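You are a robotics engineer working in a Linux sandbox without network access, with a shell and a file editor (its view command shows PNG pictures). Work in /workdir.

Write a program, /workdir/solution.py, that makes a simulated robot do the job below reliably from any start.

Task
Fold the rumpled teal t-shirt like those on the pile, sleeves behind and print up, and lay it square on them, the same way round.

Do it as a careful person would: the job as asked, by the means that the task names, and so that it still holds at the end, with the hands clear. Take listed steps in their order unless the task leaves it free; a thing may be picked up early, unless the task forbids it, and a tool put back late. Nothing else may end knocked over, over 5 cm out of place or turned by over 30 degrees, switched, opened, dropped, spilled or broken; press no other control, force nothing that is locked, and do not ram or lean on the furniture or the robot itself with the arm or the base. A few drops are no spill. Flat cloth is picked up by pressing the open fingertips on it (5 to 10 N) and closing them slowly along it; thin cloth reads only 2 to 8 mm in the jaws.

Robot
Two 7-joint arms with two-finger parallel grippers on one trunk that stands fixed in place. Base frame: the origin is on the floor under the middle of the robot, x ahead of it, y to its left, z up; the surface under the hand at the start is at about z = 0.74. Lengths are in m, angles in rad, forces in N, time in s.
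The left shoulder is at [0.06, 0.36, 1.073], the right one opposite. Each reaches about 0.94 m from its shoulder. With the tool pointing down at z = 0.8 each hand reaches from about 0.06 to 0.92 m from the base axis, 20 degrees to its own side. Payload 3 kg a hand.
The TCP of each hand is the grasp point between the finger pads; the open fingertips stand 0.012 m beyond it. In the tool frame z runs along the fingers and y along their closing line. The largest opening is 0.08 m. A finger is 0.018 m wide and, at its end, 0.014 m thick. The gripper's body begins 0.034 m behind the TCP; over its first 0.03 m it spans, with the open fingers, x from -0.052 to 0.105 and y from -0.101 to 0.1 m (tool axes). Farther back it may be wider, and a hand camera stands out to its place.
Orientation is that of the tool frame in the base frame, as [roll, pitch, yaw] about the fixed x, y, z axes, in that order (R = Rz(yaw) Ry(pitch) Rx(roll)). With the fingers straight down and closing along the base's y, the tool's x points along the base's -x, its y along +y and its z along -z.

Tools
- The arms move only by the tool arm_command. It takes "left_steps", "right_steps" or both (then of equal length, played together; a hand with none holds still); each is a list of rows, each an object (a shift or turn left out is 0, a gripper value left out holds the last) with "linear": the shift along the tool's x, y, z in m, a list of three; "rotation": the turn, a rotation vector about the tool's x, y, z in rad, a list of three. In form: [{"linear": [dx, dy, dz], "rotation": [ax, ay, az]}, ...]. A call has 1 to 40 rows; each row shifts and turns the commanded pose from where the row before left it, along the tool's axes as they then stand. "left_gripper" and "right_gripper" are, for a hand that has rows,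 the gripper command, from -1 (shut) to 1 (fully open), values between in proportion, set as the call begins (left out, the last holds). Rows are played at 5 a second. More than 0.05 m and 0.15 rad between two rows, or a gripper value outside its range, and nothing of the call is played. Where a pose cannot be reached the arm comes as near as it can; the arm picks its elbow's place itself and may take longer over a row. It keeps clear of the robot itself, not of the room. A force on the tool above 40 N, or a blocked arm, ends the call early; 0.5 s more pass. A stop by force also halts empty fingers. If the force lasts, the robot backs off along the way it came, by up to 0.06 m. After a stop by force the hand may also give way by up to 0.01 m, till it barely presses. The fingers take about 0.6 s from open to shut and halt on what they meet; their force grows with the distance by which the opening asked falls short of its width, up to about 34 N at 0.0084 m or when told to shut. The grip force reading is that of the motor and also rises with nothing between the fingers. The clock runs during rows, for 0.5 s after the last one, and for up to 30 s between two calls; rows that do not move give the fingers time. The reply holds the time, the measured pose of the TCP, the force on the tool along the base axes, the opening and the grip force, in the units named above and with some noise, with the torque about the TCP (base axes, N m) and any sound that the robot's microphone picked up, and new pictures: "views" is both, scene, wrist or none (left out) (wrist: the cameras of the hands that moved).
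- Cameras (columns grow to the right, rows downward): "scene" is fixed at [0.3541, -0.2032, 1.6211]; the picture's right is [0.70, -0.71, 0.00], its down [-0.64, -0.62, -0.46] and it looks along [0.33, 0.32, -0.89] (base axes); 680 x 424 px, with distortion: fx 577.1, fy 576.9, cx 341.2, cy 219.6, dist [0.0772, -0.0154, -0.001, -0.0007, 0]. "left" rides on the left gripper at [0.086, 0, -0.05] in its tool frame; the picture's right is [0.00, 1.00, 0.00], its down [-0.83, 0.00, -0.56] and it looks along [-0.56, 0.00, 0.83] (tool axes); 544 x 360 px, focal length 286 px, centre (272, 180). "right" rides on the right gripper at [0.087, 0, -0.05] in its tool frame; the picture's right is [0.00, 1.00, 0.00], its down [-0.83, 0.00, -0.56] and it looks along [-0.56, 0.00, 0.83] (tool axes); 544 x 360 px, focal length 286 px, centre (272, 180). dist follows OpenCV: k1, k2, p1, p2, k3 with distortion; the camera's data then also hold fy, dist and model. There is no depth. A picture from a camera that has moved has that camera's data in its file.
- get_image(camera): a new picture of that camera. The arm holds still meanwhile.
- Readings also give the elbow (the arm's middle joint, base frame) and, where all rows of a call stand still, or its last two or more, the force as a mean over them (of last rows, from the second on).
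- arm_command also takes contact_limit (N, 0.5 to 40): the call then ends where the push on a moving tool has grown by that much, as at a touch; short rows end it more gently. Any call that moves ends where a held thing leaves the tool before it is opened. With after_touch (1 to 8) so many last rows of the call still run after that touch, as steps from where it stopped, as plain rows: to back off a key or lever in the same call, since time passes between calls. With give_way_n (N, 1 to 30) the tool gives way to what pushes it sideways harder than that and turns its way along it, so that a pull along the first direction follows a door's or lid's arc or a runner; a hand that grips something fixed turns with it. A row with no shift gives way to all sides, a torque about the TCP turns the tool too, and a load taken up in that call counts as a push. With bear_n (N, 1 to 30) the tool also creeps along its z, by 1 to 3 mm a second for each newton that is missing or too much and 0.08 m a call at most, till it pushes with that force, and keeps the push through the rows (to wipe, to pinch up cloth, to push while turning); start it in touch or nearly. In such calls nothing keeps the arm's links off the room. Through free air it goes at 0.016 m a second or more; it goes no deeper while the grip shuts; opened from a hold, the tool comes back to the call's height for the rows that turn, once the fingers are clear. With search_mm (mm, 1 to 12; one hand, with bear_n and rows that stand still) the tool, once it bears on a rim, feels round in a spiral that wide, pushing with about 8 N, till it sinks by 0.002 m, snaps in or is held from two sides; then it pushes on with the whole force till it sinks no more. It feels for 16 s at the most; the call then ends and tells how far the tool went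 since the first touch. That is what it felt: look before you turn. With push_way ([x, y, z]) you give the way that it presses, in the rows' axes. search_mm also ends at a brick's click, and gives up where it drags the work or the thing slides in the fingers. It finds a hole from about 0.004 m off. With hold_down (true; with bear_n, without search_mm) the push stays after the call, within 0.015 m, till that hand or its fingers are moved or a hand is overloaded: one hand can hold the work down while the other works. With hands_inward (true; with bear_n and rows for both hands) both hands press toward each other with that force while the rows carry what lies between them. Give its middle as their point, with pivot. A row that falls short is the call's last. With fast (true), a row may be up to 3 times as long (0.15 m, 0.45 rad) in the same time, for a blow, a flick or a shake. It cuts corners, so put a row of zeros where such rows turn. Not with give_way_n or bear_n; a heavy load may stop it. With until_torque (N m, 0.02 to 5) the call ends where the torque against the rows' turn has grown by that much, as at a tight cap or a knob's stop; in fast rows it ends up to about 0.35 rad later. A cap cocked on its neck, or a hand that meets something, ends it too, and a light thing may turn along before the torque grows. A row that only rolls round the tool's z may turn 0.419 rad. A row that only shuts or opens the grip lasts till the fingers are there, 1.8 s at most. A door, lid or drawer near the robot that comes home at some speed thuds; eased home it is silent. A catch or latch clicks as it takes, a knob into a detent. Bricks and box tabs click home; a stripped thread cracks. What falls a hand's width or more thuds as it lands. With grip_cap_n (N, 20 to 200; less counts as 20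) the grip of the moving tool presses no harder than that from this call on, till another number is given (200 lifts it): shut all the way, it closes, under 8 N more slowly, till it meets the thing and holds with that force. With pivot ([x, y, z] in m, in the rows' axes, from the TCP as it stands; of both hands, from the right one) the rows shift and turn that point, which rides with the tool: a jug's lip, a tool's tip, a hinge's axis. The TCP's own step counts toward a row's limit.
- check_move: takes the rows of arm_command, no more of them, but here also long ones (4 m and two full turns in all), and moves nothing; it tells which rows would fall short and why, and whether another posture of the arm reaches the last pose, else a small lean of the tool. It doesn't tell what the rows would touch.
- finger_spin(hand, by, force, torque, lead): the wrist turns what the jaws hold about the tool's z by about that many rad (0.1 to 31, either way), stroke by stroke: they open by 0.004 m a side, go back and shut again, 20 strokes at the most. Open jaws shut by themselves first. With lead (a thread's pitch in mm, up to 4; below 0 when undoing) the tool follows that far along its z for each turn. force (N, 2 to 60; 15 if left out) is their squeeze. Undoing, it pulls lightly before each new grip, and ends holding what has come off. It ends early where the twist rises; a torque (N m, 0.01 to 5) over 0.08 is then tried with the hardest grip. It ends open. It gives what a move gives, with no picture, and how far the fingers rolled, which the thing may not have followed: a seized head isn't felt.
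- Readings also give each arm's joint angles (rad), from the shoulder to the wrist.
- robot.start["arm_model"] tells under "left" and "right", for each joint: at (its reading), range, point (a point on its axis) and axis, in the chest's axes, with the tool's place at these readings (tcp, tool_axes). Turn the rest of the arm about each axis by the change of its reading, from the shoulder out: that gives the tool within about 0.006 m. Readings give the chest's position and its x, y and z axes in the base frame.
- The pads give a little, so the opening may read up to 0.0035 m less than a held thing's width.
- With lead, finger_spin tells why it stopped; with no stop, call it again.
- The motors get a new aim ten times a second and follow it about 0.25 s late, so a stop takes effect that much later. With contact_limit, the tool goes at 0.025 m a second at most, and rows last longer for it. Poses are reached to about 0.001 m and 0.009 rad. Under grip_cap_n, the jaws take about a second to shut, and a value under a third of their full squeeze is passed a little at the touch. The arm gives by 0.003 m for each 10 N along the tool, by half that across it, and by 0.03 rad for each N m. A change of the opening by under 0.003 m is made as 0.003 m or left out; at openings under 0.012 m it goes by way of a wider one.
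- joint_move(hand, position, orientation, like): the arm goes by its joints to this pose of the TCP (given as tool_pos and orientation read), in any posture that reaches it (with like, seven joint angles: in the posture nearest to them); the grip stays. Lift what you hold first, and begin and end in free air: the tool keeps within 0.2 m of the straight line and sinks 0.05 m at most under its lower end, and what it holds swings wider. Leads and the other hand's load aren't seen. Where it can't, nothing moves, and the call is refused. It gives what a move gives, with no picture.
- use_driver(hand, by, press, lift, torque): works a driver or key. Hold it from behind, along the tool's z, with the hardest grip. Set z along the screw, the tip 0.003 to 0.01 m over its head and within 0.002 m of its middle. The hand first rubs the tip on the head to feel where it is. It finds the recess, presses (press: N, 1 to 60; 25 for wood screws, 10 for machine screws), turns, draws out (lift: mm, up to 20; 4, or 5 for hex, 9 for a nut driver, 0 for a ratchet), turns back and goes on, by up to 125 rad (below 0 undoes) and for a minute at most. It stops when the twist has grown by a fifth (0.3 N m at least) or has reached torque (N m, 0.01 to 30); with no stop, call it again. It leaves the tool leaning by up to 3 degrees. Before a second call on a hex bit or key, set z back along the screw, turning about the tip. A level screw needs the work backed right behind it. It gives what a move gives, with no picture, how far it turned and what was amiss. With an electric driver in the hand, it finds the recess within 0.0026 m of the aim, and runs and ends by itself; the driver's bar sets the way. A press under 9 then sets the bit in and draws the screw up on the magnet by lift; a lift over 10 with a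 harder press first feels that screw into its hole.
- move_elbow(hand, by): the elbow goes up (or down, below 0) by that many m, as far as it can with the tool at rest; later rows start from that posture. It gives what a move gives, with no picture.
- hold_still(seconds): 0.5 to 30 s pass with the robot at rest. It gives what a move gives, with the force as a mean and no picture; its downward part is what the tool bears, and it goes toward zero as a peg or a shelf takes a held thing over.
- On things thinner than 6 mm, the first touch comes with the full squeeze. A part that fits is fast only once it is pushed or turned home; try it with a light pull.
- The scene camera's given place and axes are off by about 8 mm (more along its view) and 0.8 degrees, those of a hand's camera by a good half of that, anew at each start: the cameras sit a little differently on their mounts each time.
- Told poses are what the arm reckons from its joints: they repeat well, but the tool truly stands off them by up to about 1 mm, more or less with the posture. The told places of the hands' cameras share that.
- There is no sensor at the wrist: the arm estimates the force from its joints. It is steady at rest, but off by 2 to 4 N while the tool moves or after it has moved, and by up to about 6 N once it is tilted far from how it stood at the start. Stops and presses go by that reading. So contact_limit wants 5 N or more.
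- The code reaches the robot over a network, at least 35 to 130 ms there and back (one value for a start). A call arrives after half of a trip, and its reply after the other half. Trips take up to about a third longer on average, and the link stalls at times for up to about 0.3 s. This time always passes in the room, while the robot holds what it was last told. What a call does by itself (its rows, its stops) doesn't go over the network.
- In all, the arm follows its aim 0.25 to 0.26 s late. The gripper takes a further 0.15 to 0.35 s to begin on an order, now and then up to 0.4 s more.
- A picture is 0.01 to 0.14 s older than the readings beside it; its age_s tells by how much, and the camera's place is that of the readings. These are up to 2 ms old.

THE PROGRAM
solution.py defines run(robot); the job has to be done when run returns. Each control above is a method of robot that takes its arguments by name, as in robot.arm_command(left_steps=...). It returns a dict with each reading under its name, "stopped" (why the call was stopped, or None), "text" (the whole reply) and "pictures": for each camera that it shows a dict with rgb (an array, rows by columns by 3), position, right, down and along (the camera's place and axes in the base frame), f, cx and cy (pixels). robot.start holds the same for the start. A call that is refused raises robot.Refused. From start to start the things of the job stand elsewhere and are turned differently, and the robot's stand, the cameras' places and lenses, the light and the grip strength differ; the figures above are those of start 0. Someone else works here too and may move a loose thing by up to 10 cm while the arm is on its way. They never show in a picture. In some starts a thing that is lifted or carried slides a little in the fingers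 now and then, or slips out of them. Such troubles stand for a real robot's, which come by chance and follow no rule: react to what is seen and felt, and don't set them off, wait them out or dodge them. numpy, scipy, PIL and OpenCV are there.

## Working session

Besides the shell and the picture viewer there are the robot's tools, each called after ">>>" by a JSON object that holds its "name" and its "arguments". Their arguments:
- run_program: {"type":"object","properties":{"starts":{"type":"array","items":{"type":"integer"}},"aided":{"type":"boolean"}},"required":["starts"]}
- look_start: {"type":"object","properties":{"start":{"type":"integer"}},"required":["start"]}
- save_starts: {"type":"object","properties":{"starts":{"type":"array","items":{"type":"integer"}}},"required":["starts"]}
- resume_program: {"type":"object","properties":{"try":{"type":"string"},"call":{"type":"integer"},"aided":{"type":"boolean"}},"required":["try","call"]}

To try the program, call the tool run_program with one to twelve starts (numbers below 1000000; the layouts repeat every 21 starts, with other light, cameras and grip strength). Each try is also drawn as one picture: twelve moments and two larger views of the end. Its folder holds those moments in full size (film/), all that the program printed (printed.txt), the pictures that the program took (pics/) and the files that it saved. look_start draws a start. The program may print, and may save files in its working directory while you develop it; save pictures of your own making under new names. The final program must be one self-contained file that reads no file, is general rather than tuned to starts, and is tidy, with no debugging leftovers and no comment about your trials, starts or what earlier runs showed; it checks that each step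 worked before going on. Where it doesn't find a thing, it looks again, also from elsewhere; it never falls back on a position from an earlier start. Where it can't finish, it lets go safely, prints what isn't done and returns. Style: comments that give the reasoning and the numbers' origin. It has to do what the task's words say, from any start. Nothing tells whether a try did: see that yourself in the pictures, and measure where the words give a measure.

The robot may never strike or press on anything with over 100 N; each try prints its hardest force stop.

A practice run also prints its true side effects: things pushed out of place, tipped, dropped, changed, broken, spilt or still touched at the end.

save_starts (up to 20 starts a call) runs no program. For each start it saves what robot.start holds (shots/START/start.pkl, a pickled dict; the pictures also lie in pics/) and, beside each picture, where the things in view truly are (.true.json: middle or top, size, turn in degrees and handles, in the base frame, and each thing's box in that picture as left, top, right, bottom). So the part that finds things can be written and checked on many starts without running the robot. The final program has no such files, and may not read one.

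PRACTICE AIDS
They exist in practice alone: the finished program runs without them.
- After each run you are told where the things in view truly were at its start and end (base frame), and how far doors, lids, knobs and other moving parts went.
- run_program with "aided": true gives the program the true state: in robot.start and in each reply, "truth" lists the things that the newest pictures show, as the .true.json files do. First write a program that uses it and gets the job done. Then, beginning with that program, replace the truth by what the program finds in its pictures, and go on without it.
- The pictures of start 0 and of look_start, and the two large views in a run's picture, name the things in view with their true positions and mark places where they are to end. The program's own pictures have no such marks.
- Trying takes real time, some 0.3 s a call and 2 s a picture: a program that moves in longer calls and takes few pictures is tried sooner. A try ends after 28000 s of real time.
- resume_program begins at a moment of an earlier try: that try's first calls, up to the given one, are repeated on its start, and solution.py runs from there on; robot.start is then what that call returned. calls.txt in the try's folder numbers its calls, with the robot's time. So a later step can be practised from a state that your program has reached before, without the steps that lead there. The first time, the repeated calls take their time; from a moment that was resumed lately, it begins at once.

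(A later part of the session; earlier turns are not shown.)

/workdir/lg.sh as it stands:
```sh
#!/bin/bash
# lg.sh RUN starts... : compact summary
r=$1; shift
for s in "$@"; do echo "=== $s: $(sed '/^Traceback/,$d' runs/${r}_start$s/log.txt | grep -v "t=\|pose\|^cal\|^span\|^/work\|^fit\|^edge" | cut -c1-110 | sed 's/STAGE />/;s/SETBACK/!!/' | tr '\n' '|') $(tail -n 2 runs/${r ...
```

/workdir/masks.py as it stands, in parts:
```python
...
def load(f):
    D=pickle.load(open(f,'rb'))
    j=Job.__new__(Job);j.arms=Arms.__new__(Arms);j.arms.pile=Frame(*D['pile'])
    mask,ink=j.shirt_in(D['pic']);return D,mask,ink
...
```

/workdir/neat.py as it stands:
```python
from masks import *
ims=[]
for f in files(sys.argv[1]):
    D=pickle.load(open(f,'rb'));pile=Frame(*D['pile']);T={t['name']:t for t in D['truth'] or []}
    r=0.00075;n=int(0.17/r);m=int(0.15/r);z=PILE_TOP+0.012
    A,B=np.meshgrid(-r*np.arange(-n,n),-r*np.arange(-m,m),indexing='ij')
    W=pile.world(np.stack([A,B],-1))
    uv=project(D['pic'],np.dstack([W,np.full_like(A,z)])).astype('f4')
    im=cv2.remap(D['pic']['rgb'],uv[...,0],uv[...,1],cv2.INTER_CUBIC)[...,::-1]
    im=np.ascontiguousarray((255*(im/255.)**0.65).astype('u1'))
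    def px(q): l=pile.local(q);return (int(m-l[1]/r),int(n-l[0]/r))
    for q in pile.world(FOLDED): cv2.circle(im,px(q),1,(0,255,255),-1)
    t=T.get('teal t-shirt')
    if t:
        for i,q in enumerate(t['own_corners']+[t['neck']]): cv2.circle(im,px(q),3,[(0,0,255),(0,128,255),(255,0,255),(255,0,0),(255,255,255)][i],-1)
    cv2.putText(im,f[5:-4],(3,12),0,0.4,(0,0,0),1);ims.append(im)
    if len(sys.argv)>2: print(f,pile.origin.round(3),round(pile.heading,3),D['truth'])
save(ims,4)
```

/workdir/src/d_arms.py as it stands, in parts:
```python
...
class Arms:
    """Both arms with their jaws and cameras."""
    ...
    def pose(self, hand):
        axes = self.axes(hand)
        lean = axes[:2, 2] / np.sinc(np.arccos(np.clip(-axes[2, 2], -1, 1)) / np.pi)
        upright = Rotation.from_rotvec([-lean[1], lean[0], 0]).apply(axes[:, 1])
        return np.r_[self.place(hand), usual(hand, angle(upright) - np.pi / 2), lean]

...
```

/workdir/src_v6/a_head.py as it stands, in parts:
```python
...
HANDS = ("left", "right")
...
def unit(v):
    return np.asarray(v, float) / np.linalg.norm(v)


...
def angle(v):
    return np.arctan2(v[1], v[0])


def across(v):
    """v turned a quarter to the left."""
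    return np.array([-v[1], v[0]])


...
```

View /workdir/m.png

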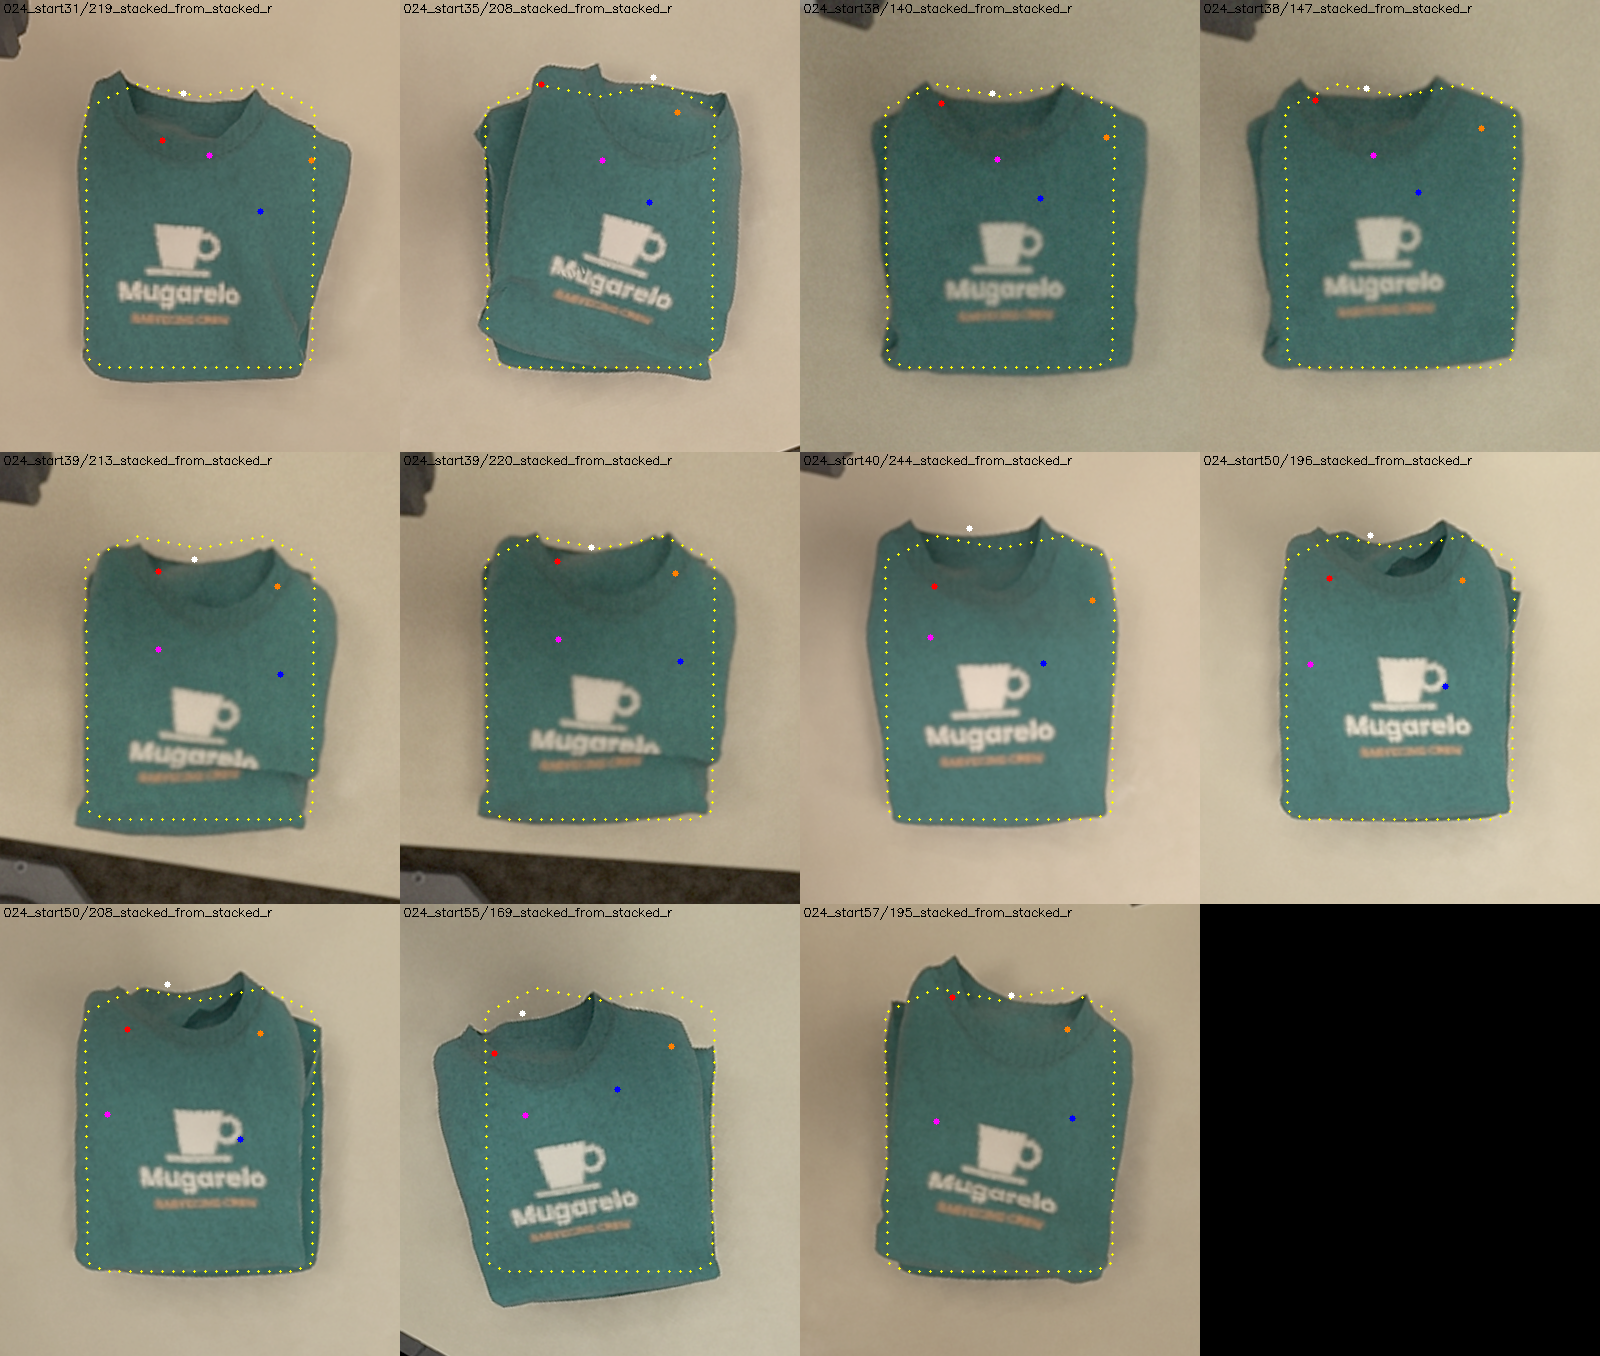

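View /workdir/m1.png

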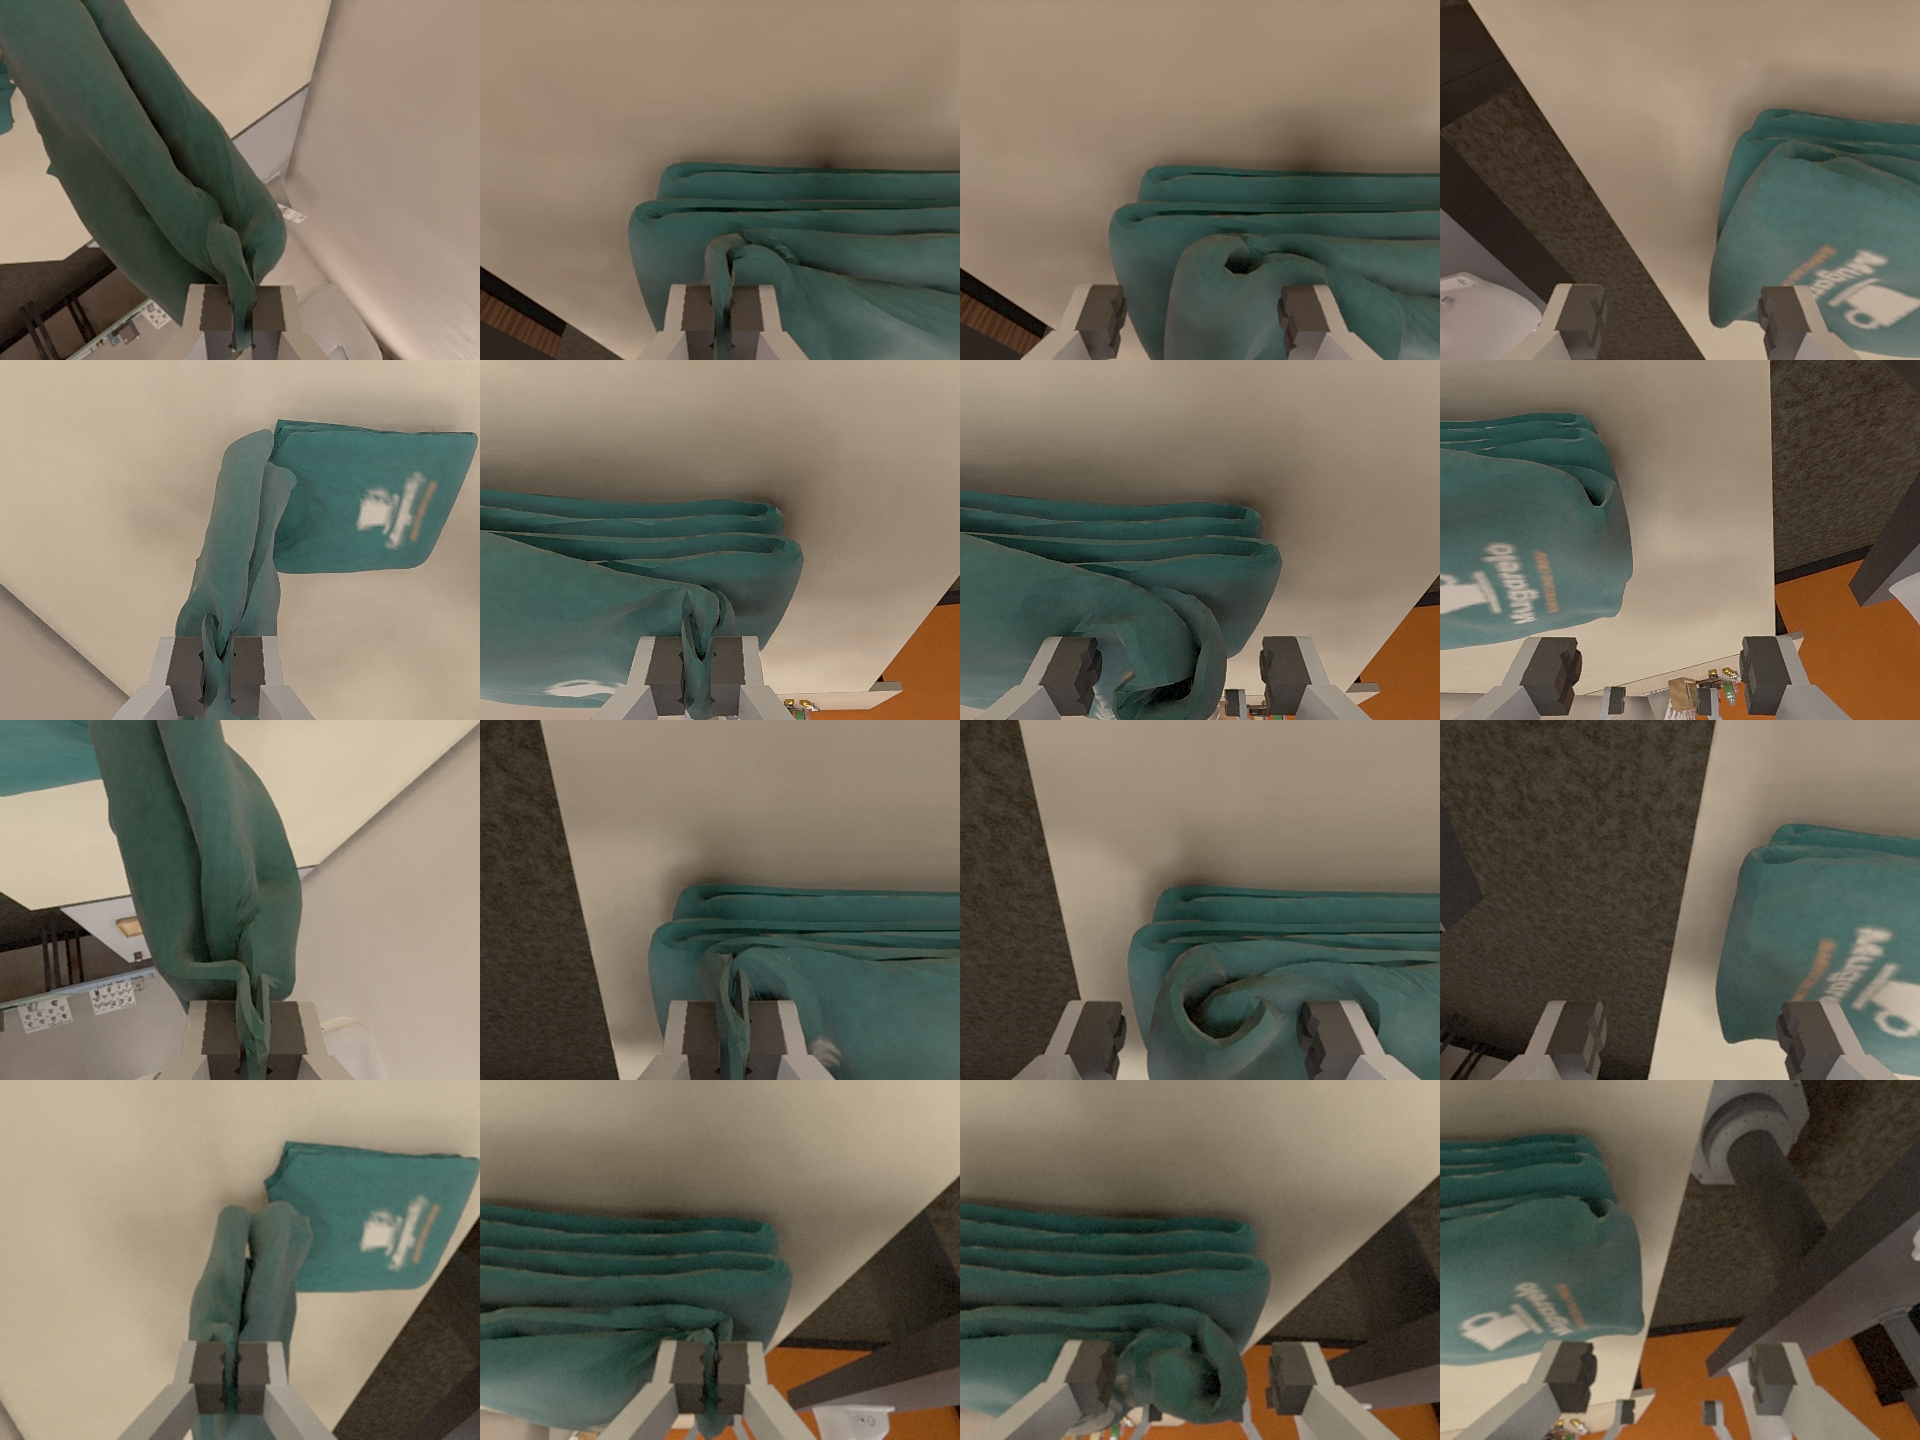

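```bash
cd /workdir; cat > t25.py <<'E'
from masks import *
import glob,os
np.set_printoptions(precision=1,suppress=True,linewidth=200)
for d in sorted(glob.glob('runs/02[1-6]_start*')):
    if not os.path.exists(d+'/arms.pkl'): continue
    F=open(d+'/arms.pkl','rb');rec=[]
    while 1:
        try: rec.append(pickle.load(F))
        except EOFError: break
    W=[];A=Arms.__new__(Arms)
    for i,(n,who,L) in enumerate(rec):
        if who[0]=='stack' and who[1]=='carry' or (who[0]=='carry' and 'stack' not in who and d[5:8] in('025','026')):
            if not W: W.append(rec[i-1][2])
            W.append(L)
            if len(W)==4: break
    if W:
        A.reading=W[2];P={h:A.pose(h) for h in HANDS};al=-across(unit(P['left'][:2]-P['right'][:2]))
        print(d[5:],'L',np.array([1000*L['left_width'] for L in W]),'R',np.array([1000*L['right_width'] for L in W]),'g',np.array([L[h+'_finger_force'] for h in HANDS for L in W[::3]]),'hd %.2f fwd %.2f left %.2f'%(angle(al),P['left'][4:]@al,P['left'][4:]@across(al)))
E
OMP_NUM_THREADS=1 python t25.py; python neat.py '02[12]_*/*from_stacked_r'; ./lg.sh 025 35 | cut -c1-200 | tail -30
```

```text
021_start22 L [8.5 7.7 7.  7. ] R [7.  6.7 5.  5.3] g [25.9 20.3 19.  32.9] hd 0.17 fwd 0.21 left -0.56
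021_start23 L [8.4 8.  7.7 7.3] R [7.  6.6 4.6 4.6] g [40.8 37.3 16.6 40.8] hd -0.09 fwd 0.68 left -0.31
021_start25 L [7.  6.8 6.2 6.4] R [7.8 7.6 7.  7.2] g [26.  25.9 19.2 17.5] hd 0.23 fwd 0.09 left -0.28
021_start27 L [8.3 7.2 6.8 6.8] R [5.8 5.4 4.9 4.9] g [23.1 18.9 22.9 20.1] hd -0.27 fwd 0.63 left -0.63
021_start28 L [7.5 7.4 7.  6.9] R [6.8 6.5 6.2 6.2] g [23.5 21.  27.3 24.7] hd -0.50 fwd 1.05 left -0.03
021_start29 L [7.5 7.  6.7 6.7] R [8.4 8.1 7.5 7.5] g [21.9 19.2 21.5 18.3] hd 0.34 fwd 0.05 left -0.29
021_start37 L [8.1 7.6 7.  6.9] R [6.9 6.9 6.2 6.2] g [24.9 22.  20.3 18.2] hd 0.01 fwd 0.65 left -0.38
022_start21 L [7.8 7.5 6.8 6.5] R [7.5 7.1 6.8 6.8] g [25.6 19.6 25.4 23.2] hd -0.07 fwd 0.81 left -0.39
022_start24 L [8.  7.7 7.4 7.4] R [8.3 8.  7.4 7.4] g [17.3 15.5 18.2 15.3] hd -0.03 fwd 0.01 left -0.30
022_start26 L [3.2 3.2 2.8 2.8] R [7.  7.  6.6 6.6] g [43.4 41.4 24.6 22.7] hd -0.06 fwd 0.81 left -0.40
=== 35: rect [0.208 0.172] 0.9173|neat 0.9269|   truth [[0.71, -0.21, 0.78], [0.66, -0.3, 0.79], [0.66, -0.24, 0.8], [0.61, -0.26, 0.79], [0.71, -0.28, 0.78| neat 0.9269    truth [[0.71, -0.21, 0.78],Traceback (most recent call last):
  File "/workdir/t25.py", line 17, in <module>
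    A.reading=W[2];P={h:A.pose(h) for h in HANDS};al=-across(unit(P['left'][:2]-P['right'][:2]))
              ~^^^
IndexError: list index out of range
Traceback (most recent call last):
  File "/workdir/neat.py", line 18, in <module>
    save(ims,4)
    ~~~~^^^^^^^
  File "/workdir/masks.py", line 22, in save
    cv2.imwrite(name,np.vstack([np.hstack(ims[i:i+per]) for i in range(0,len(ims),per)]))
                     ~~~~~~~~~^^^^^^^^^^^^^^^^^^^^^^^^^^^^^^^^^^^^^^^^^^^^^^^^^^^^^^^^^^
ValueError: need at least one array to concatenate
```

View /workdir/m.png

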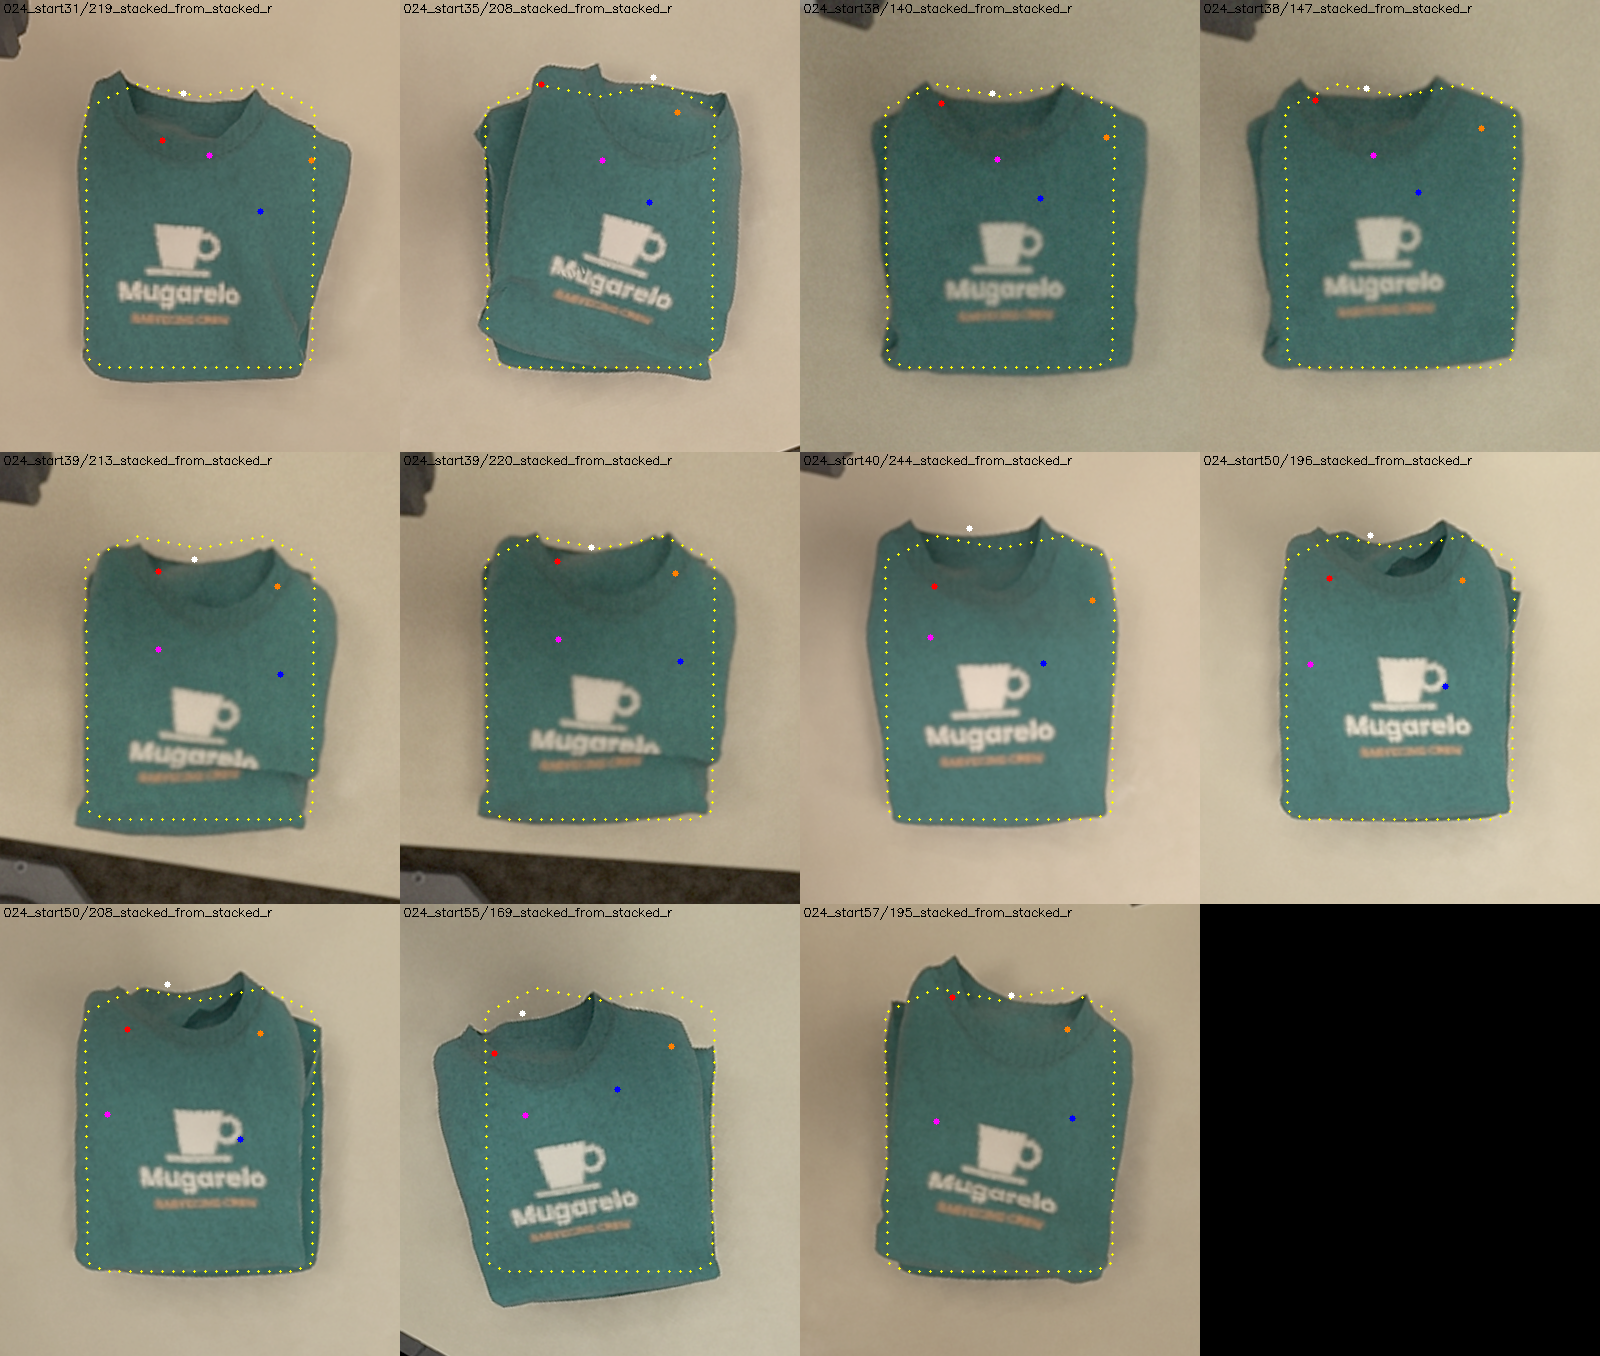

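```bash
cd /workdir; sed -i 's/    if W:/    if len(W)>2:/' t25.py; OMP_NUM_THREADS=1 python t25.py | tail -n +11; cat cr.py | head -30; cat runs/025_start35/log.txt | cut -c1-200
```

```text
022_start30 L [8.1 8.1 7.4 7.4] R [8.4 7.7 7.4 7.7] g [ 7.6  5.7 11.6 10. ] hd 0.15 fwd 0.59 left -0.46
022_start32 L [7.4 6.8 6.2 6.2] R [6.8 6.4 6.2 6.4] g [24.8 21.5 16.5 14.9] hd -0.39 fwd 1.03 left -0.14
022_start33 L [9.  8.3 7.8 7.9] R [7.3 6.9 6.5 6.5] g [17.  14.5 22.7 20.6] hd 0.01 fwd 0.37 left -0.65
022_start37 L [8.1 7.8 7.  6.9] R [6.6 6.4 6.2 6.2] g [26.1 21.9 18.  16.6] hd 0.03 fwd 0.76 left -0.48
024_start31 L [8.6 8.2 7.4 7.4] R [7.2 7.  6.4 6.4] g [31.  26.2 19.8 17.7] hd 0.07 fwd 0.31 left -0.67
024_start35 L [7.2 6.9 6.3 6.3] R [8.4 8.1 7.5 7.8] g [19.4 17.1 17.  15.5] hd -0.35 fwd 0.69 left -0.58
024_start38 L [8.2 7.4 6.7 6.9] R [6.2 6.1 6.1 6.1] g [16.7 13.1 15.8 16.3] hd 0.33 fwd 0.14 left -0.74
024_start39 L [8.8 8.6 7.7 7.7] R [5.7 5.5 4.8 5.1] g [34.7 30.1 35.7 36.4] hd 0.14 fwd 0.27 left -0.69
024_start40 L [7.  6.5 6.2 6.2] R [7.8 7.3 7.  7. ] g [23.9 22.2 15.5 12.8] hd 0.20 fwd -0.06 left -0.29
024_start50 L [7.3 6.9 6.3 6.6] R [6.9 6.6 5.9 6.3] g [31.9 29.1 15.4 12.2] hd 0.34 fwd 0.06 left -0.29
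024_start55 L [7.7 7.2 6.7 6.8] R [8.1 7.9 7.  6.9] g [15.7 12.8 16.6 13.7] hd 0.51 fwd -0.15 left -0.00
024_start57 L [8.7 8.3 7.4 7.4] R [7.1 6.9 6.4 6.7] g [21.4 15.2 23.7 21.5] hd -0.33 fwd 1.03 left -0.20
025_start35 L [7.2 7.2 6.3 6. ] R [8.7 8.4 8.1 8.1] g [18.8 15.2 15.7 14.5] hd -0.35 fwd 0.68 left -0.58
026_start39 L [8.4 8.1 7.5 7.5] R [6.4 6.4 4.8 4.8] g [35.7 33.  20.1 35.7] hd 0.16 fwd 0.26 left -0.70
from masks import *
ims=[]
def crease(image,top,ink,pile):
    g=np.log(image[...,1]+10)
    a,b=cv2.GaussianBlur(g,(0,0),0.8),cv2.GaussianBlur(g,(0,0),2.5)
    r=image[...,0];ink=top&(r>1.25*np.median(r[top]))
    body=ndimage.binary_erosion(top,iterations=4)&~ndimage.binary_dilation(ink,iterations=4)&(pile.local(MAP)[...,0]<0.035)
    return (b-a)*body
for f in files('021_*/*lies_neatly_r')+files('022_*/*lies_neatly_r')+files('024_*/*from_stacked_r'):
    D=pickle.load(open(f,'rb'));pile=Frame(*D['pile']);image=redraw(D['pic'],PILE_TOP+0.012)
    cloth,ink=cloth_and_print(image)
    top = next((part for part in regions(cloth, 0.004) if pile.beyond(MAP[part], PILE_SIZE).min() < -0.05), None)
    if top is None: continue
    d=crease(image,top,ink,pile)
    outline = pile.local(rim(top));middle=(outline.min(0) + outline.max(0)) / 2;along, aside = (outline - middle).T
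    first = aside[along.argmax()];second = aside[np.where(np.abs(np.abs(aside - first) - 0.1) < 0.02, along, -1).argmax()]
    pr=pile.local(MAP[ink&top].mean(0))-middle
    c=np.round((MAP_CORNER-pile.origin)/CELL).astype(int);sl=np.s_[c[0]-75:c[0]+75,c[1]-70:c[1]+70]
    im=np.hstack([(255*(image[sl][...,::-1]/255)**0.65).astype('u1'),cv2.cvtColor(np.clip(d[sl]*3000,0,255).astype('u1'),cv2.COLOR_GRAY2BGR)]);im=cv2.resize(im,None,fx=1.4,fy=1.4)
    for i,t in enumerate([f[5:8]+'/'+f.split('start')[1][:6],'u%.2f sk%.0f cr %d %d'%(untidiness(D['pic'],pile),np.degrees(np.arctan2((first+second)/2-pr[1],0.135)),(d>0.03).sum(),(d>0.05).sum())]): cv2.putText(im,t,(200,12+12*i),0,0.4,(0,255,255),1)
    ims.append(im)
save(ims,5)
rect [0.208 0.172] 0.9173
1 t=468.8 pinch_end/pinch L [0.563 0.153 0.76 ] w39.9 g0 fz14 R [0.422 0.158 0.758] w39.9 g0 fz7  r12
2 t=470.9 pinch/set_jaws L [0.565 0.154 0.762] w13.8 g3 fz4 R [0.423 0.158 0.759] w13.5 g1 fz4 stopped in row 1 (right hand): the held thing left the tool; the commanded pose is now the measured one r
3 t=476.6 pinch/set_jaws L [0.565 0.154 0.762] w8.1 g12 fz6 R [0.424 0.158 0.759] w8.7 g16 fz4  r70
4 t=479.0 pinch/set_jaws L [0.565 0.154 0.762] w11.4 g1 fz5  r25
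5 t=480.4 pinch/set_jaws L [0.565 0.154 0.762] w7.2 g19 fz6  r16
   pose [-3.143 -0.291  0.009] [-0.007  0.305  0.009]
6 t=483.2 carry/carry L [0.573 0.189 1.019] w7.2 g18 fz-0 R [0.425 0.193 1.018] w8.4 g16 fz-0  r32
10 t=489.6 carry/carry L [ 0.773 -0.197  1.016] w6.3 g15 fz-0 R [ 0.723 -0.335  1.016] w8.1 g14 fz2  r61
14 t=493.8 carry/carry L [ 0.619 -0.141  0.836] w6.0 g15 fz-0 R [ 0.569 -0.281  0.836] w8.1 g14 fz2  r43
15 t=495.9 go/stack L [ 0.571 -0.124  0.814] w5.4 g27 fz2 R [ 0.52  -0.266  0.815] w8.1 g14 fz0  r29
19 t=497.9 brush_off/set_jaws L [ 0.571 -0.124  0.813] w54.9 g0 fz0 R [ 0.519 -0.267  0.815] w54.6 g0 fz0  r20
22 t=500.2 stack/brush_off L [ 0.524 -0.107  0.882] w55.2 g0 fz0 R [ 0.473 -0.25   0.885] w54.6 g0 fz-0  r17
25 t=501.5 stack/part_hands L [0.524 0.013 0.932] w55.2 g0 fz-1 R [ 0.472 -0.37   0.935] w54.6 g0 fz-0  r2
26 t=505.4 untidiness/view_pile L [0.422 0.559 1.063] w80.1 g0 fz-0 R [ 0.611 -0.218  1.072] w79.5 g0 fz-0  r5
neat 0.9269
   truth [[0.71, -0.21, 0.78], [0.66, -0.3, 0.79], [0.66, -0.24, 0.8], [0.61, -0.26, 0.79], [0.71, -0.28, 0.78]]
```

```bash
cd /workdir; python - <<'E'
import cv2,numpy as np
rows=[]
for d in ('025_start35','026_start39'):
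  for c in ('left','right'):
    rows.append(np.hstack([cv2.resize(cv2.imread('runs/%s/pk_%s_%s.png'%(d,n,c))[170:,152:392],None,fx=1.7,fy=1.7,interpolation=cv2.INTER_CUBIC) for n in ('c1','c2','0')]+[cv2.resize(cv2.imread('runs/%s/pk_%s_scene.png'%(d,'c2' if c=='left' else '0')),(518,323))]))
im=np.vstack(rows);cv2.imwrite('m1.png',(255*(im/255.)**0.6).astype('u1'))
E
```

```text
(no output)
```

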